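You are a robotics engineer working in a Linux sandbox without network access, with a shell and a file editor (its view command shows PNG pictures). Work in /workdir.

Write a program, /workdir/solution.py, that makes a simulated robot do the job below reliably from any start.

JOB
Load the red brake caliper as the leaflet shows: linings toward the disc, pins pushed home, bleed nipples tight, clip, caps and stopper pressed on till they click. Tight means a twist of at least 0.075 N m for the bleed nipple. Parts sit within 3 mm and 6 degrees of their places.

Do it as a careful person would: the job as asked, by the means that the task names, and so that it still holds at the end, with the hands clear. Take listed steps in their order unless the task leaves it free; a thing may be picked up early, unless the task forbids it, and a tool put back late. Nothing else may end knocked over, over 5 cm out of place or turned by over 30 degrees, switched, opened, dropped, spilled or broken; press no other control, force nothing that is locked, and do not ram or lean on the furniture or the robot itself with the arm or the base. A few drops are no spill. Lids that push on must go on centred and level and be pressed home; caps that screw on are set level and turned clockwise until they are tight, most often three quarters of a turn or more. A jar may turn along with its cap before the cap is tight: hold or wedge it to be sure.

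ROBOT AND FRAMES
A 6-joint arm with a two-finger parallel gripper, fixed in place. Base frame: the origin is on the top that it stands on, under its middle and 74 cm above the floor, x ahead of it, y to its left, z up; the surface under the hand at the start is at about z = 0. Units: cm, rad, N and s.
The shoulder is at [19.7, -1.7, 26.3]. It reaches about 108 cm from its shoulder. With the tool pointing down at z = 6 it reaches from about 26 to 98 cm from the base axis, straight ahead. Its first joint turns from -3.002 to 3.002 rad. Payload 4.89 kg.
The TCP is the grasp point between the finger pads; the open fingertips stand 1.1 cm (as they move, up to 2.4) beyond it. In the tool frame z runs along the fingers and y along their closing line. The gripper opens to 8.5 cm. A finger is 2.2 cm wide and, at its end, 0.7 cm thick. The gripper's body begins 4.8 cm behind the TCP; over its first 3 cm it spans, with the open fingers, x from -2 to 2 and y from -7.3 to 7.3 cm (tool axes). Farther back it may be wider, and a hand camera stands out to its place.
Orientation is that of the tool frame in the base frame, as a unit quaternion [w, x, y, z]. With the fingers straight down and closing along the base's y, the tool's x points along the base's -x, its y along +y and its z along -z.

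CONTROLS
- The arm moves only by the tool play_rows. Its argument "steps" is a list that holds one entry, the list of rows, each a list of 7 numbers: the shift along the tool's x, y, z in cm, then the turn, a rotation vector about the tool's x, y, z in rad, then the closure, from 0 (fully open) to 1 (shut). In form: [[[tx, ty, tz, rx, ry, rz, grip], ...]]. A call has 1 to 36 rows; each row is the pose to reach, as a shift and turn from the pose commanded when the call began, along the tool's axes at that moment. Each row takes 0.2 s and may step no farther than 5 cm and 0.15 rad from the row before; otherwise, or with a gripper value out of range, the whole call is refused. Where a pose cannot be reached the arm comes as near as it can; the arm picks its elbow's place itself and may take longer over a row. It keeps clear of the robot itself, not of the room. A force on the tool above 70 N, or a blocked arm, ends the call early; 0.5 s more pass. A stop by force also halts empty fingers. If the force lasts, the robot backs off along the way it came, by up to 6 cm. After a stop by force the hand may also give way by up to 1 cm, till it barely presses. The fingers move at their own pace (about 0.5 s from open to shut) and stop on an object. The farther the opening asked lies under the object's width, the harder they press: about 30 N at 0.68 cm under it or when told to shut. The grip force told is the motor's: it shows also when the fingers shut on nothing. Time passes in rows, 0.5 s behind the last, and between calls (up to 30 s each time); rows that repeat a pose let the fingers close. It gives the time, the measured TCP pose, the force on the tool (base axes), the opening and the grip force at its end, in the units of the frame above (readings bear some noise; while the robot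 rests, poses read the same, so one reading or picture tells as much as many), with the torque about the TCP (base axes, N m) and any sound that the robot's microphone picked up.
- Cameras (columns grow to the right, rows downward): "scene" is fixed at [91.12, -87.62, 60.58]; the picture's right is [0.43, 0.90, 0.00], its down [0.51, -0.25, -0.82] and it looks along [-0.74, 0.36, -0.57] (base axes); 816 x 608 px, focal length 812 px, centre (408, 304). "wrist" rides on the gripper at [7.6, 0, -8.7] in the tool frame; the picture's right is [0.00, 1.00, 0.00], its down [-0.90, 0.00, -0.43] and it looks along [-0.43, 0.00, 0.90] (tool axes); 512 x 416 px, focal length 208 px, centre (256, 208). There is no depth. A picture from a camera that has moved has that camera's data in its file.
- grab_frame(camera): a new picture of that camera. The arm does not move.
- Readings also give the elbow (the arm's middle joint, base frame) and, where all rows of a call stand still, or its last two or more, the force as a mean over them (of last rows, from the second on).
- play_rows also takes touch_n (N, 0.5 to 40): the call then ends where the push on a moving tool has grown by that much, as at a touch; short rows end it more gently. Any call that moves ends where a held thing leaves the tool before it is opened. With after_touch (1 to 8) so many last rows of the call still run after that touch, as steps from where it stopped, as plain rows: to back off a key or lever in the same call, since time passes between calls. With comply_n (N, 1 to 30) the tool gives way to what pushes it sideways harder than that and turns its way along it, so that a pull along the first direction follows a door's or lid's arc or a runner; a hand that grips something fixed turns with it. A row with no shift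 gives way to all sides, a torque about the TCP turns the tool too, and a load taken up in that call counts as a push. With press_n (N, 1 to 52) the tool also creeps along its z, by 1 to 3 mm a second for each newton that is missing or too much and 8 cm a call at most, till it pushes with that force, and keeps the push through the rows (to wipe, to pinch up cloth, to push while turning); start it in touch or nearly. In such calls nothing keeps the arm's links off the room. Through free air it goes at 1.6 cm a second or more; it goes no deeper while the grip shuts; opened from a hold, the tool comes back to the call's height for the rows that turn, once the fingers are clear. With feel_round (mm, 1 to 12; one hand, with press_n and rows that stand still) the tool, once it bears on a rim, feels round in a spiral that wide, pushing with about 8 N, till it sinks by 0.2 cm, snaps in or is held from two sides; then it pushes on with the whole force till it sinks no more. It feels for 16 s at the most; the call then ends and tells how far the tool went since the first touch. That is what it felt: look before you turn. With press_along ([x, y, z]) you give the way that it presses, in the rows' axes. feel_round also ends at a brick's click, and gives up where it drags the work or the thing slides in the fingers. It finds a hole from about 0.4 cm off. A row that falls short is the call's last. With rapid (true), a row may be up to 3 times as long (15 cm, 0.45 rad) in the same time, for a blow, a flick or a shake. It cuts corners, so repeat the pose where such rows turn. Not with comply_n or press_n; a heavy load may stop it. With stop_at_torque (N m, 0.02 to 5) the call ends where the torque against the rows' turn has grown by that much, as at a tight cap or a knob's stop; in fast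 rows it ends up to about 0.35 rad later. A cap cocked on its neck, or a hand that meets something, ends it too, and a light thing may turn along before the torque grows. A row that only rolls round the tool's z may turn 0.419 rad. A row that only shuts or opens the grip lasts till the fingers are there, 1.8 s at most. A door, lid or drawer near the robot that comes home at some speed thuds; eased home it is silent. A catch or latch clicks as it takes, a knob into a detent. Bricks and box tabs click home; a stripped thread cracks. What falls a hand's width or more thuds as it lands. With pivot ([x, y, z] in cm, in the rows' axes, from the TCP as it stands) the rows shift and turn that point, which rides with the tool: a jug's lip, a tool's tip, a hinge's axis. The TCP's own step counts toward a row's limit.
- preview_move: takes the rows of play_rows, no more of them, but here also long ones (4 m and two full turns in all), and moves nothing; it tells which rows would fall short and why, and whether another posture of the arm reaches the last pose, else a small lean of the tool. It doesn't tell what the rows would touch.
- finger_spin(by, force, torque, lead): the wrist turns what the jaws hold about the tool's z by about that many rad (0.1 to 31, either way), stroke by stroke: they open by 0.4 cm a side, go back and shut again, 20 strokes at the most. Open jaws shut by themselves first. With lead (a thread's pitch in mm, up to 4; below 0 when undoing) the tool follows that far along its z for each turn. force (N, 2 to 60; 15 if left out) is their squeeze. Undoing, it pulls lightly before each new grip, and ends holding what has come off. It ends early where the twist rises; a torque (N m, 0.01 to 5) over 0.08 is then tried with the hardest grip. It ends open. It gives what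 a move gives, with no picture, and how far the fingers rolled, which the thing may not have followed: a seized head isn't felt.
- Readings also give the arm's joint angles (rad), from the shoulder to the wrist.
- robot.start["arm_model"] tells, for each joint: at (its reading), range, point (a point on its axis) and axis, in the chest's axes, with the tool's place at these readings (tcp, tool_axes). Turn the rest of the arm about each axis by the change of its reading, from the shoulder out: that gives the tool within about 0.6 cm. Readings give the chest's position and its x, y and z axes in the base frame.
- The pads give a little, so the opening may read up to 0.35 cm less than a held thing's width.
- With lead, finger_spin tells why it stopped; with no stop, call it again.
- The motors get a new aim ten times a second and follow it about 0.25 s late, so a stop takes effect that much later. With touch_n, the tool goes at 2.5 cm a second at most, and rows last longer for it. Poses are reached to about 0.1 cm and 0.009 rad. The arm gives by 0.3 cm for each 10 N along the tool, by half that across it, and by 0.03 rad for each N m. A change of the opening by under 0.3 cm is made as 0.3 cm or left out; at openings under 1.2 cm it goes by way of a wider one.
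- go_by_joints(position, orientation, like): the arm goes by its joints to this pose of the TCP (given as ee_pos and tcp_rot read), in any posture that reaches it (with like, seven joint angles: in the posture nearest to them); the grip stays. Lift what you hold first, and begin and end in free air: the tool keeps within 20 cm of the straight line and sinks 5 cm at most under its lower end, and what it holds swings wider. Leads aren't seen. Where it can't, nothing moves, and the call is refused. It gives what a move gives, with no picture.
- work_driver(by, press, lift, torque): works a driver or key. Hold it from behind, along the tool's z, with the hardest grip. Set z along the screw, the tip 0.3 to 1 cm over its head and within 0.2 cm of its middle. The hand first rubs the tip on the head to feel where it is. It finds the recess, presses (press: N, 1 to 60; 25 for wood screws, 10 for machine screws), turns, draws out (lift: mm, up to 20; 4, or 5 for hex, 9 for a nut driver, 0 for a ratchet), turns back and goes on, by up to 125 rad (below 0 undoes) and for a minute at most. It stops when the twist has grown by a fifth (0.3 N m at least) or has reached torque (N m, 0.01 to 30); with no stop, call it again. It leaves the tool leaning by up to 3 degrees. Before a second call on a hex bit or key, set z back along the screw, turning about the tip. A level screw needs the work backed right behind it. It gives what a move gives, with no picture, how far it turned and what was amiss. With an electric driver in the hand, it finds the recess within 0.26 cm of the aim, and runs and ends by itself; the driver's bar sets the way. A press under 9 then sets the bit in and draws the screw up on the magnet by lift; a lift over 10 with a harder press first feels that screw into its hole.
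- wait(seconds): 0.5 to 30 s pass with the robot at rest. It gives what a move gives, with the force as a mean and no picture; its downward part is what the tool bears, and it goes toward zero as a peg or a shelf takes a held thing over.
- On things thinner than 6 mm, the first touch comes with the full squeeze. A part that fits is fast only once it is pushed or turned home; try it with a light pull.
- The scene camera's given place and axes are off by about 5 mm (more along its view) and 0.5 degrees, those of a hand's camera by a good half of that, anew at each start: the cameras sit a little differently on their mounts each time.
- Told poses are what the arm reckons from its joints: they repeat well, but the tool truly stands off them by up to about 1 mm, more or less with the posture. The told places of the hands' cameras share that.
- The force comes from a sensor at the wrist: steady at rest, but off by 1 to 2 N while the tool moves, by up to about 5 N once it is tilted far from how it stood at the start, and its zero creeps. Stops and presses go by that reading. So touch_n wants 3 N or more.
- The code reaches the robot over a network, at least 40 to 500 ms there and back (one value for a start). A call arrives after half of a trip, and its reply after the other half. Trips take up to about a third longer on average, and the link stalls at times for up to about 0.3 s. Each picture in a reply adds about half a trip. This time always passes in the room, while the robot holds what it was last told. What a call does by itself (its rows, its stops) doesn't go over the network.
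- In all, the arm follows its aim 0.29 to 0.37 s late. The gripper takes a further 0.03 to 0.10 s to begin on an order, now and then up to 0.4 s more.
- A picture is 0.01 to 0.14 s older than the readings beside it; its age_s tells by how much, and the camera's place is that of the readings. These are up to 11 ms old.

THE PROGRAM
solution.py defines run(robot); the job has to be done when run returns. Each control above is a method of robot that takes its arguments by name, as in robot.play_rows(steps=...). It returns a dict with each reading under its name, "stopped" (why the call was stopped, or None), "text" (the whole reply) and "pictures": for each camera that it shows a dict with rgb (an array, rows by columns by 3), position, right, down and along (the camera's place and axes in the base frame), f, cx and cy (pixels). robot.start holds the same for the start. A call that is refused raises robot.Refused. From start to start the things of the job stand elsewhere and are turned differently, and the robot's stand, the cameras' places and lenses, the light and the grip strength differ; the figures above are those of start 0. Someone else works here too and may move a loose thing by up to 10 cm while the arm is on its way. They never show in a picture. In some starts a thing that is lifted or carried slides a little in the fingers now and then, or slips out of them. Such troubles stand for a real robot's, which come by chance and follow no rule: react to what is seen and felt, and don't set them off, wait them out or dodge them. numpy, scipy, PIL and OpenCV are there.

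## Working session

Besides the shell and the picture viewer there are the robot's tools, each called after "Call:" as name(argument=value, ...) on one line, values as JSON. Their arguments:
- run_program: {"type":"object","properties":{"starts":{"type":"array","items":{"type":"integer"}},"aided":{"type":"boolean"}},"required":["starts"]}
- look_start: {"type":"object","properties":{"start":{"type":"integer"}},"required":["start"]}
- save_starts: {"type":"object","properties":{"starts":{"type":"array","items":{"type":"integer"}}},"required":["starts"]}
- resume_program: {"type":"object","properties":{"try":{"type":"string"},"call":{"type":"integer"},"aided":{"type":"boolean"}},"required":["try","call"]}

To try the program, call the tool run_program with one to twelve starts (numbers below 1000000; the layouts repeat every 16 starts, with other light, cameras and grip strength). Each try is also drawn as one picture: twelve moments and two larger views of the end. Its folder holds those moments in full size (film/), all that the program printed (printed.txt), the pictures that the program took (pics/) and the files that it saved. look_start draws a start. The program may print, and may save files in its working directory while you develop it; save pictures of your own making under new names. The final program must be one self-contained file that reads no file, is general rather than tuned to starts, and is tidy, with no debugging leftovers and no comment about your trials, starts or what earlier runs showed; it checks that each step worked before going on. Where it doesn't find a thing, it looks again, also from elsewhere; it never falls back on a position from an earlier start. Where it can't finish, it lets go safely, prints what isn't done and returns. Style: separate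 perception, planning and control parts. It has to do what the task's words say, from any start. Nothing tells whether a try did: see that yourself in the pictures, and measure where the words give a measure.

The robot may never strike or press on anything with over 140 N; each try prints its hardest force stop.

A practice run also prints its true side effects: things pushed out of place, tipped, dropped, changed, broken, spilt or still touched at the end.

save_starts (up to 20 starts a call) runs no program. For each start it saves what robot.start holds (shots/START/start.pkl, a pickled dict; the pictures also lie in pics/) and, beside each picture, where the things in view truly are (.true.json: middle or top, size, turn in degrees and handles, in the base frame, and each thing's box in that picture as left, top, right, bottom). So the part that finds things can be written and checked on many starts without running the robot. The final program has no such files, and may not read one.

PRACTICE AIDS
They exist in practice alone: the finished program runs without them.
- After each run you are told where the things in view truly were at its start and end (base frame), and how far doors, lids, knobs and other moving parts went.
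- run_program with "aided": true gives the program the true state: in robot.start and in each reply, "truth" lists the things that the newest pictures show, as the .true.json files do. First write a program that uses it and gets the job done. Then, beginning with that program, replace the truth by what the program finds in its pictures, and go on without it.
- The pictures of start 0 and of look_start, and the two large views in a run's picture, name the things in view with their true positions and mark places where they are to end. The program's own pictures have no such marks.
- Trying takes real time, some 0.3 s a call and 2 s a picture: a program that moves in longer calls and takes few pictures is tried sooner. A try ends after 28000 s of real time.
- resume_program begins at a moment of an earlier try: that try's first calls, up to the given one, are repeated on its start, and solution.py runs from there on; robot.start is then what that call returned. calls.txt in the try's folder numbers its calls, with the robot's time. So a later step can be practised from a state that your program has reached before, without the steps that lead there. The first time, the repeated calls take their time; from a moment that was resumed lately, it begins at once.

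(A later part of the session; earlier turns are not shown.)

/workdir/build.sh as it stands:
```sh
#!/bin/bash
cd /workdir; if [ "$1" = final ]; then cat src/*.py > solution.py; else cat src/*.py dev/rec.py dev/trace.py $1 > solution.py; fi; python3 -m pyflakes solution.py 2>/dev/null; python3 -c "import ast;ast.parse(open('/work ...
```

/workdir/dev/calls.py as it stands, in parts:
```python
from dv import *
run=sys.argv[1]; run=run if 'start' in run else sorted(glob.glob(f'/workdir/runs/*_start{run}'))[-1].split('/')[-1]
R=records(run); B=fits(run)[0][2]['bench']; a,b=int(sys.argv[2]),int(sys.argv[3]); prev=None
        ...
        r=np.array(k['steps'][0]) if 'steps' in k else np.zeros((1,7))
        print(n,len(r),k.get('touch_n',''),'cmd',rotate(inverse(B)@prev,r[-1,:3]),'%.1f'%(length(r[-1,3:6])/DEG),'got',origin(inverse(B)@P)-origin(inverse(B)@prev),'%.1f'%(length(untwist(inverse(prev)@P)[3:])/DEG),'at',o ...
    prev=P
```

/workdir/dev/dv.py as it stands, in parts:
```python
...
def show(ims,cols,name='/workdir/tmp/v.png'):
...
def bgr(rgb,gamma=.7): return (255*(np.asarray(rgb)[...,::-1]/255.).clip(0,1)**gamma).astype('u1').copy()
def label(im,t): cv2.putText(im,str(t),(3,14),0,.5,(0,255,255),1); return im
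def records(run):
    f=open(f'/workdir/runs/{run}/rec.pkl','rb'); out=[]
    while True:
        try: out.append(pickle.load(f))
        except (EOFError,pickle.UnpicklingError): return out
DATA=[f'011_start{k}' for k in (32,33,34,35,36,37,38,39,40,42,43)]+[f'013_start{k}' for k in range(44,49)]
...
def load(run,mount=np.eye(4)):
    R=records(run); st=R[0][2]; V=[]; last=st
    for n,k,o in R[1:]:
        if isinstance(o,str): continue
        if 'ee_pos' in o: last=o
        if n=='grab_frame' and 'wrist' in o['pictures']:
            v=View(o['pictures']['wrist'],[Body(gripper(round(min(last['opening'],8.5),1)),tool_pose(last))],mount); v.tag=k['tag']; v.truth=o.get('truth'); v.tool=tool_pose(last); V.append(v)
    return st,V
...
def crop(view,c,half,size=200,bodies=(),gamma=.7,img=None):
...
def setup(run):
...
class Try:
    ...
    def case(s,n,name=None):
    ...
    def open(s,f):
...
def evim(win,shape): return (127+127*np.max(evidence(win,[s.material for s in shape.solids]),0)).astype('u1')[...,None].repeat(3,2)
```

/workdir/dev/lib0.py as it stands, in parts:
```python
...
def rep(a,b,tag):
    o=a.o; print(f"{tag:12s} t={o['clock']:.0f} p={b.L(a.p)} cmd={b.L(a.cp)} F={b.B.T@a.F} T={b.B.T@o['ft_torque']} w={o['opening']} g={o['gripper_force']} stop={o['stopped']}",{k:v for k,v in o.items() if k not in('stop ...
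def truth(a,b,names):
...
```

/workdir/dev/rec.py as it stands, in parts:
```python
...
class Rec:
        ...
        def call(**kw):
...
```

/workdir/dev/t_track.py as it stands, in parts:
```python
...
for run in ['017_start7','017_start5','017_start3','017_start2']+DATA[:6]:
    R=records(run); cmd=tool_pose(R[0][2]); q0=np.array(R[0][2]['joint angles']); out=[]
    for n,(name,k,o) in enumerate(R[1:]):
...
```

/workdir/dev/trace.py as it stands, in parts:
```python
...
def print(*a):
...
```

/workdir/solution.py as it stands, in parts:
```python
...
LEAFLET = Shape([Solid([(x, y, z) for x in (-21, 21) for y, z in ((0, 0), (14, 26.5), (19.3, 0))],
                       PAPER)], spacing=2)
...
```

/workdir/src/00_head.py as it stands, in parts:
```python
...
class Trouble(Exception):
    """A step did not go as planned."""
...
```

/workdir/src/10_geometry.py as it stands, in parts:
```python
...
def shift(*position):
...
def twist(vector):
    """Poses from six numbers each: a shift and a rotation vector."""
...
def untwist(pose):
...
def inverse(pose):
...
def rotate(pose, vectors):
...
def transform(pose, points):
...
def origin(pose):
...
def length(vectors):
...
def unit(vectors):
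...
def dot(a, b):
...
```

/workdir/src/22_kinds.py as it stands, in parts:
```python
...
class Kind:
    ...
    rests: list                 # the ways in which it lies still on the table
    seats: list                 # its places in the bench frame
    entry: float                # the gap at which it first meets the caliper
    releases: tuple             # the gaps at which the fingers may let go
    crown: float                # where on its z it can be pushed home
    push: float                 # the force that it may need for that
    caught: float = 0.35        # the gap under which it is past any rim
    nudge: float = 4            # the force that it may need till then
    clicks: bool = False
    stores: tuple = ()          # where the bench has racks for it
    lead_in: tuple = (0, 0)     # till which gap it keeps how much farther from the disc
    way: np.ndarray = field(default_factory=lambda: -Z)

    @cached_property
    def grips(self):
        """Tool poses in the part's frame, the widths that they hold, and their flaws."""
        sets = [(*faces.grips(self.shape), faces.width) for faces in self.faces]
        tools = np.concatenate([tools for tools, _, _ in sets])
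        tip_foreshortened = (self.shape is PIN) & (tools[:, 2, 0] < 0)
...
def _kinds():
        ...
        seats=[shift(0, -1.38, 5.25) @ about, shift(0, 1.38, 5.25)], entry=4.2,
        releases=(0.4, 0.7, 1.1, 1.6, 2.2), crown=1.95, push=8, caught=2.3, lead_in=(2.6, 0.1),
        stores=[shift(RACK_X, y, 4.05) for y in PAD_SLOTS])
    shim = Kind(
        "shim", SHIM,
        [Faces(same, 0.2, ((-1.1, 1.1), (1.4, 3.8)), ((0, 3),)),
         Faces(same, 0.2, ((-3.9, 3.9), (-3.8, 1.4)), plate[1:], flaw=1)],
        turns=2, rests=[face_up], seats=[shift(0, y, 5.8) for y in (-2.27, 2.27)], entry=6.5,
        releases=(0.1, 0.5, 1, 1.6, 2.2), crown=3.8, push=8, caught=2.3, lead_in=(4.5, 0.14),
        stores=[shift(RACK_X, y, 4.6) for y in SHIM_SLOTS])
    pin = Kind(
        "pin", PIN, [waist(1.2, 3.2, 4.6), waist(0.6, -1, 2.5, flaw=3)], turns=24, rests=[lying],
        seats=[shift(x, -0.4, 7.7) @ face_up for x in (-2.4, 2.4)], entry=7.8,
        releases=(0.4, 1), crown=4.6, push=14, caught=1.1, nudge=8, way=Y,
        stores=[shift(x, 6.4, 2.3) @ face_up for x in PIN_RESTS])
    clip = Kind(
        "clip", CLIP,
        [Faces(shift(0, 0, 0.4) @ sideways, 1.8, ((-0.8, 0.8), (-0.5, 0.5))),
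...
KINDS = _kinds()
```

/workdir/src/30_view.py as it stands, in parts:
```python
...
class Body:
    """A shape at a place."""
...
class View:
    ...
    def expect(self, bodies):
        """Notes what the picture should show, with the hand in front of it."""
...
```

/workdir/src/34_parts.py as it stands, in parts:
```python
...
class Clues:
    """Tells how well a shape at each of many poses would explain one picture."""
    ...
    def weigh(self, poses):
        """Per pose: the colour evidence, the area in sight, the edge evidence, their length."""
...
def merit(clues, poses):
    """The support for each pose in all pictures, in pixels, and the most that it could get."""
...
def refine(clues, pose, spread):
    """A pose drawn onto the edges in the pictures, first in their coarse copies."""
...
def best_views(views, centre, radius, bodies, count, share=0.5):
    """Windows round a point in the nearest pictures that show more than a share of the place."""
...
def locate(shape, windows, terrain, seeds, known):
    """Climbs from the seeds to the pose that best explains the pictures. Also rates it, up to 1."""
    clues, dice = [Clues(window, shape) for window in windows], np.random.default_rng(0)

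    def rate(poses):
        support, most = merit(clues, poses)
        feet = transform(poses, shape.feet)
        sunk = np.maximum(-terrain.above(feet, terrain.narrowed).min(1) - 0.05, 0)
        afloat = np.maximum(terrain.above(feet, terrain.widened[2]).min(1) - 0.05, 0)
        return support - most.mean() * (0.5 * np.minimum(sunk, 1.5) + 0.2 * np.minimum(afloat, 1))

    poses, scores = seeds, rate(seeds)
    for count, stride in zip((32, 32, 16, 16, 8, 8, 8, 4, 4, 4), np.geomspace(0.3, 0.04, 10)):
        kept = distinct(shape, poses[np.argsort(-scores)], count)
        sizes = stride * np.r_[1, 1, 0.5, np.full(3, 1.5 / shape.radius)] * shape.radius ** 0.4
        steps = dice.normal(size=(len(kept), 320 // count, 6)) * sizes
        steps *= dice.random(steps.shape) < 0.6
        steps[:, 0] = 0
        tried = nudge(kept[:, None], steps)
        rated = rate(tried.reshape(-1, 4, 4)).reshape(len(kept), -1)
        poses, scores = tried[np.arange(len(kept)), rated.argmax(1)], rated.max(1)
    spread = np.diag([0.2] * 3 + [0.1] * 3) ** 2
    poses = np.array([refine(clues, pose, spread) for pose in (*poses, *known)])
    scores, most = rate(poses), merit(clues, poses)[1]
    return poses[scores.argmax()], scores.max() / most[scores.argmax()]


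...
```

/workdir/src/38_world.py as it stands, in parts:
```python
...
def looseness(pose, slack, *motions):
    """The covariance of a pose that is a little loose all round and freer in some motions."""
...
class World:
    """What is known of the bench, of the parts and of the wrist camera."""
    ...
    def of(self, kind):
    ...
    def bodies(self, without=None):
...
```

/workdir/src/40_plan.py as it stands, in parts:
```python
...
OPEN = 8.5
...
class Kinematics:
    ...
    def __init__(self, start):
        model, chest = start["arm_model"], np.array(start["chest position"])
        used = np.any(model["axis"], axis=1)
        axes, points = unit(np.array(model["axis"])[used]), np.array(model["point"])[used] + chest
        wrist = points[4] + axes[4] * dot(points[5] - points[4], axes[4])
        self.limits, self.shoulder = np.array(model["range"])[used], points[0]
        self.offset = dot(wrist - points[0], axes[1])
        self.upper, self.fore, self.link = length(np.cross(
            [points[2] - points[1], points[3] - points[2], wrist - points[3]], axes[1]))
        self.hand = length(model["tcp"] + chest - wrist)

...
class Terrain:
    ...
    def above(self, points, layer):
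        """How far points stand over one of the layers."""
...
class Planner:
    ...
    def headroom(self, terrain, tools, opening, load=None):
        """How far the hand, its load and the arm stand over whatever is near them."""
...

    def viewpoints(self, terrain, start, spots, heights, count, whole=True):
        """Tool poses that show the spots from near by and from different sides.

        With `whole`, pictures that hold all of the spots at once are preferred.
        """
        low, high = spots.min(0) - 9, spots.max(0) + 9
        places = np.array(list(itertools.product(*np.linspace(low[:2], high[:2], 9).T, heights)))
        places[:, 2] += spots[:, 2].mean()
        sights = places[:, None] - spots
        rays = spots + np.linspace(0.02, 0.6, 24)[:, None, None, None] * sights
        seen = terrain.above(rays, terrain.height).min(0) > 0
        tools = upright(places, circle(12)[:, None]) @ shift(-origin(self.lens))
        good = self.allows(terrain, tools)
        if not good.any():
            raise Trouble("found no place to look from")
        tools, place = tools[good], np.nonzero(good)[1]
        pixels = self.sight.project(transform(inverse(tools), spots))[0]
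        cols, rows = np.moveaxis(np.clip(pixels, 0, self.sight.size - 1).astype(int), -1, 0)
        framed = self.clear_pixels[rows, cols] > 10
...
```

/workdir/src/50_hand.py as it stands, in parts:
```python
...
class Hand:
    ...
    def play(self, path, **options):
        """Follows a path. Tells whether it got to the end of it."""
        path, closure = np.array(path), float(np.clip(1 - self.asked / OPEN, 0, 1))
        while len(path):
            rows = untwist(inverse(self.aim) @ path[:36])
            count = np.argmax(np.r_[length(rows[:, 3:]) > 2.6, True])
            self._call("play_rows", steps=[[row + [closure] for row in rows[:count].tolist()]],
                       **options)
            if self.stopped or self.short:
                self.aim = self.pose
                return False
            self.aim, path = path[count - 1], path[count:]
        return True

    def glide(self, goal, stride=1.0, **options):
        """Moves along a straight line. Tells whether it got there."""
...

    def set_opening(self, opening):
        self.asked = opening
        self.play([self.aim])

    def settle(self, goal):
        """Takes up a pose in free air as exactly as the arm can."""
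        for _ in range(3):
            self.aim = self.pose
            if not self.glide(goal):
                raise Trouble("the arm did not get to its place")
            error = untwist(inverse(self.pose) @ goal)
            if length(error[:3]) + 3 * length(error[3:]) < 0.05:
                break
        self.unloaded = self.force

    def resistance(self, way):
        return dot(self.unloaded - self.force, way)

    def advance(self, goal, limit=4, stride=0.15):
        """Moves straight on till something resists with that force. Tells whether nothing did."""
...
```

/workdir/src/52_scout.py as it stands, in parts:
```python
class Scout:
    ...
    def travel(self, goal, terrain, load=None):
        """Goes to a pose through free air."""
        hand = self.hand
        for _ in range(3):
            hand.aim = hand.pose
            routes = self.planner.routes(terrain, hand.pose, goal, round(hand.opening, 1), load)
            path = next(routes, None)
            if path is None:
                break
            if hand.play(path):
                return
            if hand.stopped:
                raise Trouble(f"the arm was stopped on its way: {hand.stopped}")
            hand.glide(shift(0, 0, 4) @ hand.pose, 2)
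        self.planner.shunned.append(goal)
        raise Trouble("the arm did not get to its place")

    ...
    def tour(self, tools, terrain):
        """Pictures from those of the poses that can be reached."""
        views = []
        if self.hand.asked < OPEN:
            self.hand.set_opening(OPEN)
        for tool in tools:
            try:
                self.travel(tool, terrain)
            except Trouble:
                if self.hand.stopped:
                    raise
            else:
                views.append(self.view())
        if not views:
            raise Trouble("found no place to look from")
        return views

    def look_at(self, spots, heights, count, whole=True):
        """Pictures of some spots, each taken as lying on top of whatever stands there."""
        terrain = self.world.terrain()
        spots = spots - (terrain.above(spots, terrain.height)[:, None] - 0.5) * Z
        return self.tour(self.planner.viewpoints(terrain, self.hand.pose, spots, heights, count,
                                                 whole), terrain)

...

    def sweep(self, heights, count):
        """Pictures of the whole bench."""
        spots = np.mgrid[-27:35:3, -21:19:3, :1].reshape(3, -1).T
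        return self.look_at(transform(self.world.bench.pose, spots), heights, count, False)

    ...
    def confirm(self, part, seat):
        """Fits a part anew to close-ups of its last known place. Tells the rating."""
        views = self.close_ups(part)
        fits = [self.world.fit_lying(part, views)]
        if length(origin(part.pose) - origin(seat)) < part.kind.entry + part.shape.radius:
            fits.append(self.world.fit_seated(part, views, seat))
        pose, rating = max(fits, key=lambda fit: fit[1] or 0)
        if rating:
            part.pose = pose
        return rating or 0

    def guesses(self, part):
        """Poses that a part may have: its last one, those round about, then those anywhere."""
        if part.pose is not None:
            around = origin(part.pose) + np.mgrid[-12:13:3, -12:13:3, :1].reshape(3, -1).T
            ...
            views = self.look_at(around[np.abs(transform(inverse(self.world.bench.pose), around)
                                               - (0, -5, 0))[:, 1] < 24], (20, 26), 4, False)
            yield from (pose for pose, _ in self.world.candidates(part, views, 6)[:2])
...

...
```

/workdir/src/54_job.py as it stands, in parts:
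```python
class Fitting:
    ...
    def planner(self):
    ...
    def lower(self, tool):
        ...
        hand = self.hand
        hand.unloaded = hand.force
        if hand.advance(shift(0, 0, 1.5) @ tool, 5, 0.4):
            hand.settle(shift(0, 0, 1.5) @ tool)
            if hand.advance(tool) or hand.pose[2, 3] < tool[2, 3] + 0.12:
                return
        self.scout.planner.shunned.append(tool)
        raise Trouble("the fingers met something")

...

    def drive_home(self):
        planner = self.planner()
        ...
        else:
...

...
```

View /workdir/tmp/v.png

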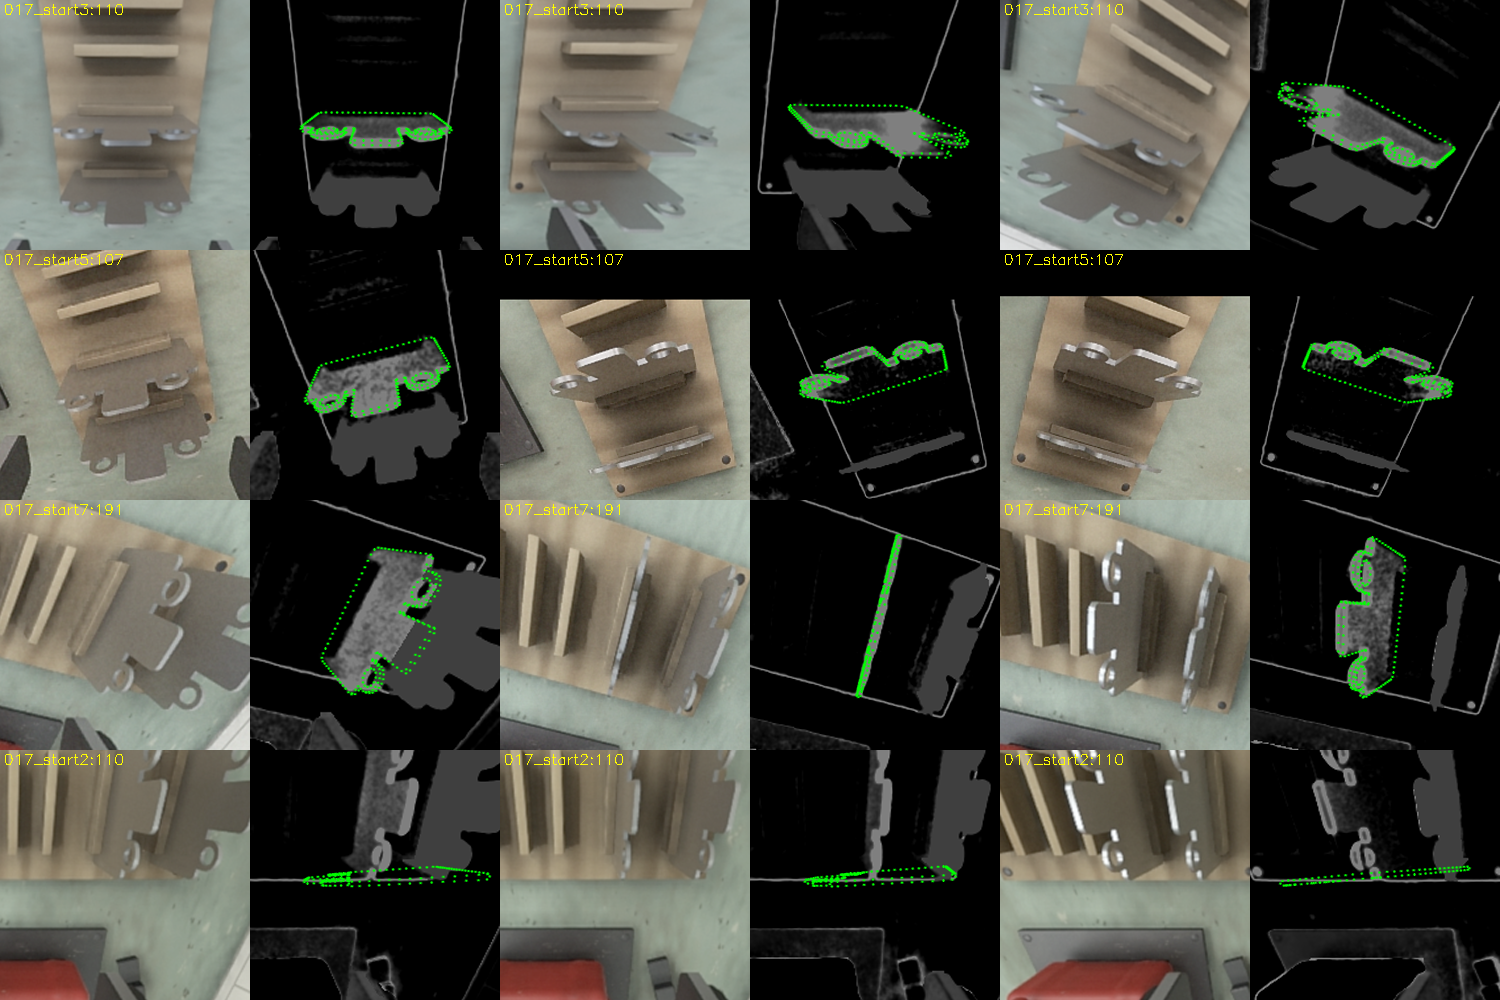

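```bash
cd /workdir/dev; cat > t_shim.py <<'E'
from dv import *
def parts(w,p,V,pose):
    win=best_views(V,origin(pose),p.shape.radius+1,w.bodies(p),4,share=-1)
    if not win: return ''
    cl=[Clues(x,p.shape) for x in win]; q=refine(cl,pose,looseness(pose,.12))
    a,A,m,s=sum(c.weigh(q[None]) for c in cl)[0]; su,mo=merit(cl,q[None])
    return 'col %.2f edge %.2f r %.2f'%(a/A,m/s,su[0]/mo[0])
for run in DATA[::2]:
    st,V,B,fixed=setup(run); w=World(B); w.leaflet=Body(LEAFLET,B@shift(0,22,0))
    vs=[v for v in V if v.tag.startswith('pad shim')]
    if not vs: continue
    c=np.array(eval(vs[0].tag.split('|')[1])); p=min(w.of(KINDS[1]),key=lambda p:length(origin(p.pose)-c))
    print(run[-2:],parts(w,p,vs,p.pose),'| shifted',parts(w,p,vs,p.pose@shift(0,2,0)),'|',parts(w,p,vs,p.pose@shift(2,0,0)))
for run,n in(('017_start7',191),('017_start3',110),('017_start5',107),('017_start2',110)):
    w,p,V,a,o=Try(run).case(n,'fit_lying'); B=w.bench.pose
    print(run,parts(w,p,V,B@shift(-18.5,5.7,4.6)),'| empty slot',parts(w,p,V,B@shift(-18.5,1.4,4.6)),'|',parts(w,p,V,B@shift(-18.5,0,4.6)))
    w,p,V,a,o=Try(run).case(90,'fit_lying'); p=w.of(KINDS[1])[0]
    for q in w.of(KINDS[0]): print('   pad',origin(inverse(B)@q.pose),end='')
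    print('   seat',parts(w,p,V,B@KINDS[1].seats[0]),'|',parts(w,p,V,B@KINDS[1].seats[1]))
E
python3 t_shim.py
```

```text
32 col 0.61 edge 0.26 r 0.35 | shifted col -0.64 edge 0.12 r -0.24 | col 0.22 edge 0.12 r 0.03
34 col 0.10 edge 0.27 r 0.18 | shifted col -0.35 edge 0.05 r -0.25 | col -0.16 edge 0.06 r -0.17
36 col 0.27 edge 0.26 r 0.24 | shifted col -0.25 edge 0.06 r -0.20 | col -0.01 edge 0.04 r -0.15
38 col 0.54 edge 0.24 r 0.28 | shifted col -0.74 edge 0.07 r -0.33 | col 0.26 edge 0.10 r 0.01
40 col 0.27 edge 0.21 r 0.16 | shifted col -0.87 edge 0.07 r -0.35 | col 0.03 edge 0.08 r -0.10
43 col 0.22 edge 0.22 r 0.16 | shifted col -0.92 edge 0.07 r -0.36 | col -0.04 edge 0.07 r -0.12
45 col 0.26 edge 0.24 r 0.19 | shifted col -0.93 edge 0.09 r -0.34 | col 0.04 edge 0.10 r -0.06
47 col 0.39 edge 0.28 r 0.29 | shifted col -0.25 edge 0.06 r -0.20 | col 0.09 edge 0.05 r -0.09
017_start7 col 0.37 edge 0.29 r 0.30 | empty slot col -0.99 edge 0.06 r -0.46 | col -0.96 edge 0.06 r -0.45
   pad [-0.089 -1.358  5.415]   pad [0.047 1.357 6.31 ]   seat col -0.98 edge 0.31 r -0.04 | col -1.00 edge 0.27 r -0.10
017_start3 col 0.34 edge 0.25 r 0.24 | empty slot col -0.96 edge 0.13 r -0.25 | col -0.97 edge 0.19 r -0.16
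   pad [-0.022 -1.375  5.303]   pad [0.049 1.349 6.394]   seat col -1.00 edge 0.34 r 0.02 | col -1.00 edge 0.32 r -0.03
017_start5 col 0.08 edge 0.24 r 0.15 | empty slot col -0.97 edge 0.17 r -0.22 | col -1.00 edge 0.24 r -0.00
   pad [-0.019 -1.359  5.331]   pad [-0.027  1.464  5.674]   seat col -1.00 edge 0.32 r -0.01 | col -1.00 edge 0.37 r 0.09
017_start2 col -0.04 edge 0.27 r 0.13 | empty slot col -0.92 edge 0.11 r -0.36 | col -0.95 edge 0.11 r -0.39
   pad [-0.06  -1.309  5.241]   pad [0.021 1.371 5.967]   seat col -1.00 edge 0.33 r -0.03 | col -1.00 edge 0.32 r 0.00
```

```bash
cd /workdir/dev; cat > texts.py <<'E'
from dv import *
import re,collections
C=collections.Counter()
for pat in sys.argv[1:]:
  for d in glob.glob('/workdir/runs/'+pat):
    if not os.path.exists(d+'/rec.pkl'): continue
    for n,k,o in records(d.split('/')[-1])[1:]:
        if isinstance(o,str): C['REFUSED '+re.sub(r'[-\d.]+','#',o)[:150]]+=1; continue
        if o.get('stopped'): C[re.sub(r'[-\d.]+','#',o['stopped'])[:150]]+=1
        if o.get('heard'): C['heard '+str(o['heard'])]+=1
        for kk in o:
            if kk not in ('clock','ee_pos','tcp_rot','ft_force','ft_torque','opening','gripper_force','joint angles','elbow','chest position','chest axes','stopped','text','pictures','truth','heard'): C['key '+kk]+=1
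for k,v in C.most_common(): print(v,k)
E
python3 texts.py '017_*'; cat calls.py; python3 calls.py 7 40 66
```

```text
535 key joints allow a turn about the tool's z of
368 key taken
73 key stops so far
55 key mean force
3 stopped in row #: the force on the tool changed by as much as was asked; the commanded pose now lies on the row's line, as far along as the tool got
1 key stopped in row 11
1 key stopped in row 4
1 key stopped in row 2
1 stopped in row #: the force on the tool passed its limit at # N (the readings are from after the stop); the commanded pose is now the measured one
1 key stopped in row 3
from dv import *
run=sys.argv[1]; run=run if 'start' in run else sorted(glob.glob(f'/workdir/runs/*_start{run}'))[-1].split('/')[-1]
R=records(run); B=fits(run)[0][2]['bench']; a,b=int(sys.argv[2]),int(sys.argv[3]); prev=None
np.set_printoptions(precision=2)
for n,(name,k,o) in enumerate(R):
    if isinstance(o,str): print(n,'refused',o) if a<=n<=b else 0; continue
    if 'ee_pos' not in o: continue
    P=tool_pose(o)
    if a<=n<=b:
        r=np.array(k['steps'][0]) if 'steps' in k else np.zeros((1,7))
        print(n,len(r),k.get('touch_n',''),'cmd',rotate(inverse(B)@prev,r[-1,:3]),'%.1f'%(length(r[-1,3:6])/DEG),'got',origin(inverse(B)@P)-origin(inverse(B)@prev),'%.1f'%(length(untwist(inverse(prev)@P)[3:])/DEG),'at',origin(inverse(B)@P),'F',rotate(inverse(B),np.array(o['ft_force'])).round(1),'w',o['opening'],(o['stopped'] or '')[:int(sys.argv[4]) if len(sys.argv)>4 else 45],o.get('heard',''))
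    prev=P
40 1  cmd [0. 0. 0.] 0.0 got [-0.01  0.01  0.01] 0.0 at [-22.15   3.72  10.24] F [ 0.1  0.3 -0.1] w 2.92  
41 11  cmd [ 2.92 -7.97  0.44] 45.5 got [ 2.96 -7.92  0.43] 45.5 at [-19.19  -4.19  10.67] F [-0.   0.3 -0.2] w 2.92  
43 5 5 cmd [ 0.   -0.   -1.79] 0.0 got [-0.02  0.02 -1.82] 0.0 at [-19.21  -4.17   8.85] F [0.1 0.3 0.1] w 2.92  
44 1  cmd [-0.02 -0.08  0.03] 0.1 got [-0.01 -0.16  0.07] 0.0 at [-19.22  -4.34   8.92] F [ 0.3  0.1 -0.2] w 2.92  
45 1  cmd [-0.01  0.09 -0.04] 0.1 got [-0.06  0.08 -0.08] 0.5 at [-19.28  -4.26   8.84] F [-0.  -0.1 -0.2] w 2.92  
46 1  cmd [0.05 0.01 0.04] 0.4 got [0.08 0.07 0.09] 0.5 at [-19.2   -4.19   8.93] F [ 0.3  0.  -0.3] w 2.92  
47 11 4 cmd [ 0.  -0.  -1.5] 0.0 got [-0.   -0.   -1.48] 0.0 at [-19.2   -4.19   7.45] F [ 0.1 -0.4  0.3] w 2.92  
48 1  cmd [0. 0. 0.] 0.0 got [ 0.01 -0.01  0.01] 0.0 at [-19.19  -4.19   7.46] F [ 0.8 -0.6  0.4] w 1.53  
49 7 12 cmd [-0.   0.   2.5] 0.0 got [ 0.02 -0.04  2.47] 0.0 at [-19.18  -4.24   9.93] F [ 0.4  0.2 -2.5] w 1.53  
51 22  cmd [15.86  2.17  6.61] 142.8 got [15.79  2.21  6.64] 142.7 at [-3.39 -2.03 16.56] F [-0.5 -0.4 -2.4] w 1.53  
52 8  cmd [ 4.17  0.57 -1.52] 37.6 got [ 4.19  0.6  -1.45] 37.9 at [ 0.8  -1.43 15.11] F [ 0.4  0.1 -1.8] w 1.53  
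54 6  cmd [-0.38 -0.05 -0.4 ] 0.7 got [-0.38 -0.04 -0.46] 0.8 at [ 0.43 -1.46 14.65] F [-0.3  0.1 -2.3] w 1.53  
56 2  cmd [ 0.03 -0.01 -1.46] 0.4 got [ 0.03 -0.06 -1.46] 0.7 at [ 0.45 -1.52 13.19] F [ 0.3  0.1 -1.5] w 1.53  
57 1  cmd [ 0.    0.05 -0.  ] 0.3 got [-0.01  0.01  0.  ] 0.0 at [ 0.45 -1.51 13.19] F [ 0.4  0.4 -1.7] w 1.53  
58 1  cmd [ 0.01  0.04 -0.  ] 0.3 got [ 0.01  0.13 -0.01] 0.5 at [ 0.45 -1.38 13.18] F [ 0.1 -0.  -1.9] w 1.53  
59 1  cmd [ 0.  0. -0.] 0.0 got [-0.01  0.01  0.  ] 0.0 at [ 0.45 -1.37 13.18] F [ 0.2  0.1 -1.9] w 1.53  
60 14 4 cmd [-0.   0.  -2.1] 0.0 got [ 0.01 -0.04 -2.11] 0.0 at [ 0.45 -1.41 11.07] F [ 0.2 -0.2 -1.7] w 1.53  
61 1  cmd [-0.   0.1  0. ] 0.0 got [0.05 0.04 0.02] 0.2 at [ 0.5  -1.37 11.09] F [-0.5 -1.3 -2.1] w 1.53  
62 15 4 cmd [-0.  -0.  -2.2] 0.0 got [-0.06  0.04 -1.3 ] 0.2 at [ 0.44 -1.33  9.79] F [-1.  -0.1 -2.5] w 1.53 stopped in row 11: the force on the tool chan 
63 2  cmd [-0.   -0.   -0.26] 0.0 got [ 0.01  0.04 -0.11] 0.3 at [ 0.44 -1.3   9.68] F [-2.5 -2.1 -0.5] w 1.53  
64 5 4 cmd [ 0.02 -0.04 -0.64] 0.2 got [-0.03 -0.03 -0.28] 0.3 at [ 0.42 -1.33  9.4 ] F [-0.8 -0.1 -2.3] w 1.53 stopped in row 4: the force on the tool chang 
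65 2  cmd [-0.    0.   -0.26] 0.0 got [ 0.03 -0.   -0.26] 0.1 at [ 0.44 -1.33  9.14] F [-0.6 -0.1 -1.5] w 1.53  
66 2 4 cmd [ 0.04 -0.04 -0.25] 0.2 got [ 0.01  0.02 -0.05] 0.2 at [ 0.45 -1.31  9.09] F [-0.9  0.1 -2.2] w 1.53 stopped in row 2: the force on the tool chang 
```

```bash
cd /workdir; cat > dev/ed.py <<'E'
"""sub(file, old, new): exact single replacement in src"""
def sub(f,a,b):
    import glob
    f=glob.glob(f'/workdir/src/{f}*')[0] if '/' not in f else f
    s=open(f).read(); assert s.count(a)==1,(f,s.count(a),a[:60]); open(f,'w').write(s.replace(a,b))
def between(f,a,b,new):
    import glob
    f=glob.glob(f'/workdir/src/{f}*')[0] if '/' not in f else f
    s=open(f).read(); assert s.count(a)==1,(f,s.count(a),a[:60]); i=s.index(a); j=s.index(b,i+1) if b else len(s); open(f,'w').write(s[:i]+new+s[j:])
E
cd dev; python3 - <<'E'
from ed import *
sub('22','''    clicks: bool = False
''','''    clicks: bool = False
    clarity: float = 1          # how well it shows in pictures
''')
sub('22','lead_in=(4.5, 0.14),\n        stores','lead_in=(4.5, 0.14),\n        clarity=0.4, stores')
sub('34','''    scores, most = rate(poses), merit(clues, poses)[1]
    return poses[scores.argmax()], scores.max() / most[scores.argmax()]''','''    scores, most = rate(poses), merit(clues, poses)[1]
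    best = np.argmax(scores + 0.03 * most * (np.arange(len(poses)) >= len(poses) - len(known)))
    return poses[best], scores[best] / most[best]''')
sub('50','''            if self.stopped or self.short:
                self.aim = self.pose
                return False
''','''            if "on the row's line" in str(self.stopped):
                way = unit(origin(path[count - 1] - self.aim))
                self.aim = shift(way * dot(origin(self.pose - self.aim), way)) @ self.aim
                return False
            if self.stopped or self.short:
                self.aim = self.pose
                return False
''')
between('50','    def set_opening','    def resistance','''    def set_opening(self, opening):
        if opening != self.asked:
            self.asked = opening
            self.play([self.aim])

    def note_free_air(self):
        """Zeroes the force, and draws the aim, which every stop blurs, toward the measured pose."""
        self.aim = self.aim @ twist(0.25 * untwist(inverse(self.aim) @ self.pose))
        self.unloaded = self.force

    def settle(self, goal):
        """Takes up a pose in free air."""
        if not self.glide(goal):
            raise Trouble("the arm did not get to its place")
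        self.unloaded = self.force

''')
sub('52','''            hand.aim = hand.pose
            routes = self.planner.routes(terrain, hand.pose, goal,''','''            routes = self.planner.routes(terrain, hand.aim, goal,''')
sub('52','''            if hand.play(path):
                return
''','''            if hand.play(path):
                hand.note_free_air()
                return
''')
sub('52','''        if self.hand.asked < OPEN:
            self.hand.set_opening(OPEN)
''','''        self.hand.set_opening(OPEN)
''')
between('52','    def look_at','    def sweep','''    def look_at(self, spots, heights, count, part=None):
        """Pictures of some spots, or of the part that they outline."""
        terrain, cover = self.world.terrain(), self.world.terrain(part)
        spots = spots + np.maximum(0.5 - cover.above(spots, cover.height), 0)[:, None] * Z
        return self.tour(self.planner.viewpoints(terrain, cover, self.hand.pose, spots, heights,
                                                 count, part is not None), terrain)

    def close_ups(self, part, count=3):
        corners = transform(part.pose, part.shape.corners)
        octants = rotate(part.pose, np.array(list(itertools.product((-1, 1), repeat=3))))
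        spots = np.r_[corners[np.argmax(corners @ octants.T, 0)], [origin(part.pose)]]
        return self.look_at(spots, np.array([11.5, 14, 17, 21]) + 0.8 * part.shape.radius, count,
                            part)

''')
sub('52','heights, count, False)','heights, count)')
sub('52','(20, 26), 4, False)','(20, 26), 4)')
sub('52','''        return rating or 0''','''        return (rating or 0) / part.kind.clarity''')
sub('40','def viewpoints(self, terrain, start, spots, heights, count, whole=True):','def viewpoints(self, terrain, cover, start, spots, heights, count, whole):')
sub('40','''        With `whole`, pictures that hold all of the spots at once are preferred.''','''        `cover` is what may hide them. With `whole`, pictures that hold them all are preferred.''')
sub('40','seen = terrain.above(rays, terrain.height)','seen = cover.above(rays, cover.height)')
sub('54','''        if hand.advance(shift(0, 0, 1.5) @ tool, 5, 0.4):
            hand.settle(shift(0, 0, 1.5) @ tool)
            if hand.advance(tool) or hand.pose[2, 3] < tool[2, 3] + 0.12:
                return
''','''        if hand.advance(shift(0, 0, 1.5) @ tool, 5, 0.4):
            if hand.advance(tool) or hand.pose[2, 3] < tool[2, 3] + 0.12:
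                return
''')
sub('54','''        hand.unloaded = hand.force
        if hand.advance(shift(0, 0, 1.5)''','''        if hand.advance(shift(0, 0, 1.5)''')
between('54','''        terrain = self.world.terrain()
        lacking = 2''','    def drive_home','''        lacking = 2 - self.scout.planner.headroom(self.world.terrain(), hand.aim[None], OPEN)[0]
        clear = shift(0, 0, lacking) @ hand.aim
        for opening in (hand.asked, hand.asked + 0.6, hand.asked + 1.5, 0) if lacking > 0 else ():
            hand.set_opening(min(opening, OPEN))
            if hand.advance(clear, 12, 0.4):
                break

''')
E
cd ..; ./build.sh
```

```text
(no output)
```

Call:
run_program(starts=[3,5,7,2], aided=true)

```text
start 3: the program ran to its end; ended at 370 s after 259 calls; force stops 0; side effects: none; picture: runs/018_start3/film.png
truly, at the start (base frame, cm): caliper pad middle [21.7, 75.5, 4.0], turned -90.0 degrees; pad shim middle [31.5, 75.5, 4.6], turned -90.0 degrees; pad pin middle [32.2, 38.4, 2.3], turned -90.0 degrees; caliper pad middle [26.5, 75.5, 4.0], turned -90.0 degrees; pad shim middle [35.7, 75.5, 4.6], turned -90.0 degrees; pad pin middle [32.2, 42.0, 2.3], turned -90.0 degrees; spring clip middle [37.9, 32.0, 1.3], turned 136.0 degrees; bleed nipple middle [37.3, 53.9, 0.7], turned -94.0 degrees; bleed nipple middle [11.4, 50.5, 0.7], turned -1.0 degrees; dust cap middle [39.6, 59.5, 0.8], turned -144.0 degrees; dust cap middle [41.3, 50.8, 0.8], turned 80.0 degrees; port stopper middle [22.6, 26.4, 0.9], turned 6.0 degrees; thick washer middle [27.6, 16.9, 2.0], turned -90.0 degrees
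truly, at the end (base frame, cm): caliper pad middle [24.4, 57.0, 5.2], turned 90.0 degrees; pad shim middle [23.4, 56.9, 5.8], turned 90.0 degrees; pad pin middle [32.2, 38.4, 2.3], turned -90.0 degrees; caliper pad middle [27.2, 57.0, 5.2], turned -90.0 degrees; pad shim middle [35.7, 75.5, 4.6], turned -90.0 degrees; pad pin middle [32.2, 42.0, 2.3], turned -90.0 degrees; spring clip middle [37.9, 32.0, 1.3], turned 136.0 degrees; bleed nipple middle [37.3, 53.9, 0.7], turned -94.0 degrees; bleed nipple middle [11.4, 50.5, 0.7], turned -1.0 degrees; dust cap middle [39.6, 59.5, 0.8], turned -144.0 degrees; dust cap middle [41.3, 50.8, 0.8], turned 80.0 degrees; port stopper middle [22.6, 26.4, 0.9], turned 6.0 degrees; caliper leaflet middle [55.5, 62.3, 13.3], turned -93.0 degrees

start 5: the program ran to its end; ended at 620 s after 456 calls; force stops 5, the hardest at 101 N; side effects: none; picture: runs/018_start5/film.png
truly, at the start (base frame, cm): caliper pad middle [45.2, -68.7, 4.0], turned 135.0 degrees; pad shim middle [38.2, -75.7, 4.6], turned 135.0 degrees; pad pin middle [11.5, -49.9, 2.3], turned 135.0 degrees; caliper pad middle [41.8, -72.1, 4.0], turned 135.0 degrees; pad shim middle [35.3, -78.6, 4.6], turned 135.0 degrees; pad pin middle [14.0, -52.4, 2.3], turned 135.0 degrees; spring clip middle [35.8, -46.7, 0.9], turned 172.0 degrees; bleed nipple middle [42.7, -61.2, 0.7], turned -61.0 degrees; bleed nipple middle [32.1, -51.0, 1.3], turned 25.0 degrees; dust cap middle [20.2, -67.6, 0.8], turned 76.0 degrees; dust cap middle [9.6, -63.2, 0.8], turned -78.0 degrees; port stopper middle [3.0, -52.1, 0.8], turned -108.0 degrees; caliper leaflet middle [7.5, -80.9, 13.3], turned 136.0 degrees; base gasket middle [-6.7, -36.3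, 1.9], turned 135.0 degrees; thick washer middle [-0.5, -31.5, 2.0], turned 135.0 degrees; thick washer middle [-3.0, -28.9, 2.0], turned 135.0 degrees
truly, at the end (base frame, cm): caliper pad middle [30.2, -57.6, 5.3], turned -45.0 degrees; pad shim middle [31.2, -57.6, 6.7], turned -49.0 degrees; pad pin middle [11.5, -49.9, 2.3], turned 135.0 degrees; caliper pad middle [28.1, -59.4, 5.2], turned 135.0 degrees; pad shim middle [35.3, -78.6, 4.6], turned 135.0 degrees; pad pin middle [14.0, -52.4, 2.3], turned 135.0 degrees; spring clip middle [35.8, -46.7, 0.9], turned 172.0 degrees; bleed nipple middle [42.9, -59.2, 0.7], turned -110.0 degrees; bleed nipple middle [32.1, -51.0, 1.3], turned 25.0 degrees; dust cap middle [20.2, -67.6, 0.8], turned 76.0 degrees; dust cap middle [9.6, -63.2, 0.8], turned -78.0 degrees; port stopper middle [3.0, -52.1, 0.8], turned -108.0 degrees; caliper leaflet middle [7.5, -80.9, 13.3], turned 136.0 degrees; thick washer middle [-0.5, -31.5, 2.0], turned 135.0 degrees

start 7: the program ran to its end; ended at 1377 s after 813 calls; force stops 0; side effects: none; picture: runs/018_start7/film.png
truly, at the start (base frame, cm): caliper pad middle [45.1, -68.7, 4.0], turned 135.0 degrees; pad shim middle [38.2, -75.7, 4.6], turned 135.0 degrees; pad pin middle [11.5, -50.0, 2.3], turned 135.0 degrees; caliper pad middle [41.8, -72.1, 4.0], turned 135.0 degrees; pad shim middle [35.2, -78.6, 4.6], turned 135.0 degrees; pad pin middle [14.0, -52.4, 2.3], turned 135.0 degrees; spring clip middle [5.8, -42.7, 0.9], turned 3.0 degrees; bleed nipple middle [23.1, -49.6, 0.7], turned -78.0 degrees; bleed nipple middle [11.6, -32.2, 0.7], turned -84.0 degrees; dust cap middle [48.9, -52.1, 0.8], turned -32.0 degrees; dust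 cap middle [15.4, -62.4, 0.8], turned -107.0 degrees; port stopper middle [16.2, -68.4, 0.9], turned -38.0 degrees; caliper leaflet middle [13.9, -86.7, 13.3], turned 134.0 degrees; thick washer middle [-0.5, -31.5, 2.0], turned 135.0 degrees; base gasket middle [-6.7, -36.3, 1.9], turned 135.0 degrees; thick washer middle [-3.0, -28.9, 2.0], turned 135.0 degrees
truly, at the end (base frame, cm): caliper pad middle [30.1, -57.5, 5.2], turned -45.0 degrees; pad shim middle [30.9, -57.1, 5.9], turned 39.0 degrees; pad pin middle [11.5, -50.0, 2.3], turned 135.0 degrees; caliper pad middle [28.2, -59.5, 5.2], turned 135.0 degrees; pad shim middle [27.4, -60.1, 5.8], turned 135.0 degrees; pad pin middle [35.7, -55.1, 6.4], turned 134.0 degrees; spring clip middle [5.8, -42.7, 0.9], turned 3.0 degrees; bleed nipple middle [23.1, -49.6, 0.7], turned -78.0 degrees; bleed nipple middle [11.6, -32.2, 0.7], turned -84.0 degrees; dust cap middle [48.9, -52.1, 0.8], turned -32.0 degrees; dust cap middle [15.4, -62.4, 0.8], turned -107.0 degrees; port stopper middle [16.2, -68.4, 0.9], turned -38.0 degrees; caliper leaflet middle [13.9, -86.7, 13.3], turned 134.0 degrees

start 2: the program ran to its end; ended at 1176 s after 749 calls; force stops 0; side effects: none; picture: runs/018_start2/film.png
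truly, at the start (base frame, cm): caliper pad middle [21.7, 85.5, 4.0], turned -90.0 degrees; pad shim middle [31.5, 85.5, 4.6], turned -90.0 degrees; pad pin middle [32.2, 48.4, 2.3], turned -90.0 degrees; caliper pad middle [26.5, 85.5, 4.0], turned -90.0 degrees; pad shim middle [35.7, 85.5, 4.6], turned -90.0 degrees; pad pin middle [32.2, 52.0, 2.3], turned -90.0 degrees; spring clip middle [36.7, 70.0, 0.9], turned 106.0 degrees; bleed nipple middle [39.1, 42.7, 0.7], turned -144.0 degrees; bleed nipple middle [40.0, 61.5, 0.7], turned 144.0 degrees; dust cap middle [34.1, 37.5, 0.8], turned 52.0 degrees; dust cap middle [11.7, 42.8, 0.8], turned -33.0 degrees; port stopper middle [17.2, 51.4, 0.9], turned 65.0 degrees
truly, at the end (base frame, cm): caliper pad middle [24.4, 67.0, 5.2], turned 90.0 degrees; pad shim middle [23.5, 67.1, 5.8], turned 90.0 degrees; pad pin middle [32.2, 48.4, 2.3], turned -90.0 degrees; caliper pad middle [27.2, 67.1, 5.2], turned -90.0 degrees; pad shim middle [28.2, 67.1, 5.8], turned -90.0 degrees; pad pin middle [25.4, 69.4, 7.6], turned -90.0 degrees; spring clip middle [36.7, 70.0, 0.9], turned 106.0 degrees; bleed nipple middle [39.1, 42.7, 0.7], turned -144.0 degrees; bleed nipple middle [40.0, 61.5, 0.7], turned 144.0 degrees; dust cap middle [34.1, 37.5, 0.8], turned 52.0 degrees; dust cap middle [11.7, 42.8, 0.8], turned -33.0 degrees; port stopper middle [17.2, 51.4, 0.9], turned 65.0 degrees; caliper leaflet middle [54.9, 70.1, 13.3], turned -94.0 degrees; thick washer middle [27.6, 26.9, 2.0], turned -90.0 degrees; base gasket middle [35.4, 25.9, 1.9], turned -90.0 degrees; thick washer middle [27.6, 23.3, 2.0], turned -90.0 degrees
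```

```bash
cd /workdir; grep -n "" runs/018_start3/log.txt | sed -n '9,200p' | awk '/HOME pad/{c++} c>=2' | cut -c1-170 | head -50
```

```text
26:HOME pad 95 t=159 gap 0.04
27:  101 fit_lying shim [-18.56   5.74   4.54] z [-0.   -0.01  1.  ] r=0.28 moved 0.10 0deg truth-est [ 0.07 -0.04  0.06] t0
28:  101 grasp [-18.57   5.71   9.52] tilt 0 w0.2 o1.3 
29:  104 fit_in_place shim [-18.56   5.75   4.54] z [-0.01 -0.01  1.  ] r=0.26 moved 0.01 0deg truth-est [ 0.07 -0.05  0.06] t0
30:  109 fit_held shim [-18.38   5.75   7.73] z [-0.06 -0.01  1.  ] r=0.37 moved 0.78 3deg truth-est [-0.11 -0.05 -0.63] t1
31:  109 place [-0.   -2.27  5.9 ] gap 0.1 tilt 3 w0.21
32:  112 fit_held shim [ 0.06 -2.41 14.28] z [ 0.01 -0.    1.  ] r=0.29 moved 0.01 0deg truth-est [ 0.25 -0.09 -0.68] t3
33:    123 blocked 0.66 before [-0.1  -2.27 10.81] F[-0.3  2.8  0.5] w0.21
34:  132 fit_lying shim [ 0.36 -6.74  4.49] z [ 1.   -0.   -0.02] r=0.49 moved 4.96 170deg truth-est [-0.25  4.34  1.31] t0
35:  132 fit_in_place shim [ 0.03 -2.4   5.71] z [0. 0. 1.] r=0.31 moved 0.86 180deg truth-est [0.08 0.   0.09] t0
36:  132 grasp None stages
37:!! 132 shim: found no way to take it
38:  138 fit_lying shim [-1.33 -7.41  4.66] z [ 1.   -0.01 -0.08] r=0.14 moved 1.82 170deg truth-est [1.44 5.01 1.14] t0
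39:  138 fit_in_place shim [ 0.03 -2.33  5.84] z [-0.   -0.01  1.  ] r=0.01 moved 4.62 92deg truth-est [ 0.08 -0.07 -0.04] t0
40:  138 grasp None stages
41:!! 138 shim: found no way to take it
42:  144 fit_lying shim [-1.37 -7.57  4.59] z [ 0.99 -0.   -0.1 ] r=-0.09 moved 0.18 2deg truth-est [1.48 5.17 1.21] t0
43:  144 fit_in_place shim [ 0.02 -2.25  5.92] z [0.01 0.02 1.  ] r=-0.13 moved 5.48 178deg truth-est [ 0.09 -0.15 -0.12] t0
44:  152 candidates shim [32.6  1.6  4.7] 0.39 [-21.6  -0.5   3.3] 0.36 [23.1  9.5  5.8] 0.18 [22.1 -8.9  4.3] 0.17
45:  158 fit_lying shim [38.89 -0.44  3.97] z [-0.51 -0.67 -0.55] r=0.23 moved 6.70 72deg truth-est [-38.78  -1.96   1.83] t0
46:  158 grasp None 
47:!! 158 shim: found no way to take it
48:  164 fit_lying shim [39.82 -2.05  9.34] z [0.98 0.05 0.18] r=0.39 moved 5.69 132deg truth-est [-39.71  -0.35  -3.54] t0
49:  164 grasp None 
50:!! 164 shim: found no way to take it
51:  170 fit_lying shim [42.95 -1.02 10.76] z [ 0.89 -0.    0.45] r=0.18 moved 3.58 28deg truth-est [-42.84  -1.38  -4.96] t0
52:  170 grasp None 
53:!! 170 shim: found no way to take it
54:  176 fit_lying shim [43.68 -3.32 13.38] z [ 0.35 -0.59 -0.73] r=0.16 moved 3.56 165deg truth-est [-43.57   0.92  -7.58] t0
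55:  176 grasp None 
56:!! 176 shim: found no way to take it
57:  182 fit_lying shim [44.37 -2.51 14.05] z [ 0.28 -0.51 -0.81] r=0.2 moved 1.26 171deg truth-est [-44.26   0.11  -8.25] t0
58:  182 grasp None 
59:!! 182 shim: found no way to take it
60:  188 fit_lying shim [46.34  0.43 15.53] z [-1.   -0.05 -0.01] r=0.09 moved 3.84 107deg truth-est [-46.23  -2.83  -9.73] t0
61:  197 candidates shim [18.8 10.3  4.4] 0.58 [13.  -1.3  3.3] 0.32 [20.7 -4.8  5.5] 0.10
62:  203 fit_lying shim [18.59 11.12  4.17] z [-0.54  0.03 -0.84] r=0.1 moved 0.85 178deg truth-est [-18.48 -13.52   1.63] t0
63:  209 fit_lying shim [16.73 -2.73  4.58] z [ 0.03 -0.12 -0.99] r=0.14 moved 4.20 174deg truth-est [-16.62   0.33   1.22] t0
64:  209 grasp None stages
65:!! 209 shim: found no way to take it
66:  216 fit_lying shim [16.56 -6.38  4.73] z [-0.17  0.22  0.96] r=0.01 moved 3.66 174deg truth-est [-16.45   3.98   1.07] t0
67:  224 candidates shim [15.8 -5.9  3.7] 0.52 [-14.6  -4.8   4.7] 0.32 [18.8 -5.7  4.2] 0.10
68:  230 fit_lying shim [12.56 -4.32  3.86] z [-0.41  0.91 -0.05] r=-0.2 moved 3.57 175deg truth-est [-12.45   1.92   1.94] t0
69:  236 fit_lying shim [-9.79  0.16  4.21] z [-0.3   0.04  0.95] r=-0.18 moved 6.93 114deg truth-est [ 9.9  -2.56  1.59] t0
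70:  252 candidates shim [-17.8  13.    3.7] 0.57
71:  258 fit_lying shim [-19.05  12.94   3.95] z [ 0.89 -0.06 -0.45] r=0.26 moved 1.28 102deg truth-est [ 0.56 -3.04  0.65] t0
72:  258 grasp None stages
73:!! 258 shim: found no way to take it
74:  258 carry_out raised could not fit the shim
75:!! 258 Stopped: could not fit the shim
```

```bash
cd /workdir/dev; cat > vf.py <<'E'
"""vf.py run:call[:name] ... -> crops of fits with overlay and evidence"""
from dv import *
ims=[]; T={}
for a in sys.argv[1:]:
    run,n,*name=a.split(':'); run=run if 'start' in run else sorted(glob.glob(f'/workdir/runs/*_start{run}'))[-1].split('/')[-1]
    if run not in T: T={run:Try(run)}
    name={'h':'fit_held','p':'fit_in_place','l':'fit_lying'}[(name or 'l')[0]]
    w,p,V,args,o=T[run].case(int(n),name); pose=o[0] if o[0] is not None else p.pose; r=p.shape.radius*1.2+.6
    for v in V[:3]:
        v.expect(w.bodies(p))
        ims+=[label(crop(v,origin(pose),r,250),a[-14:]),crop(v,origin(pose),r,250,[Body(p.shape,pose)],img=evim(v,p.shape)//3+bgr(v.rgb)//2)]
show(ims,6)
E
python3 vf.py 3:132 3:132:p 3:109:h 3:112:h 3:50:h
```

```text
(no output)
```

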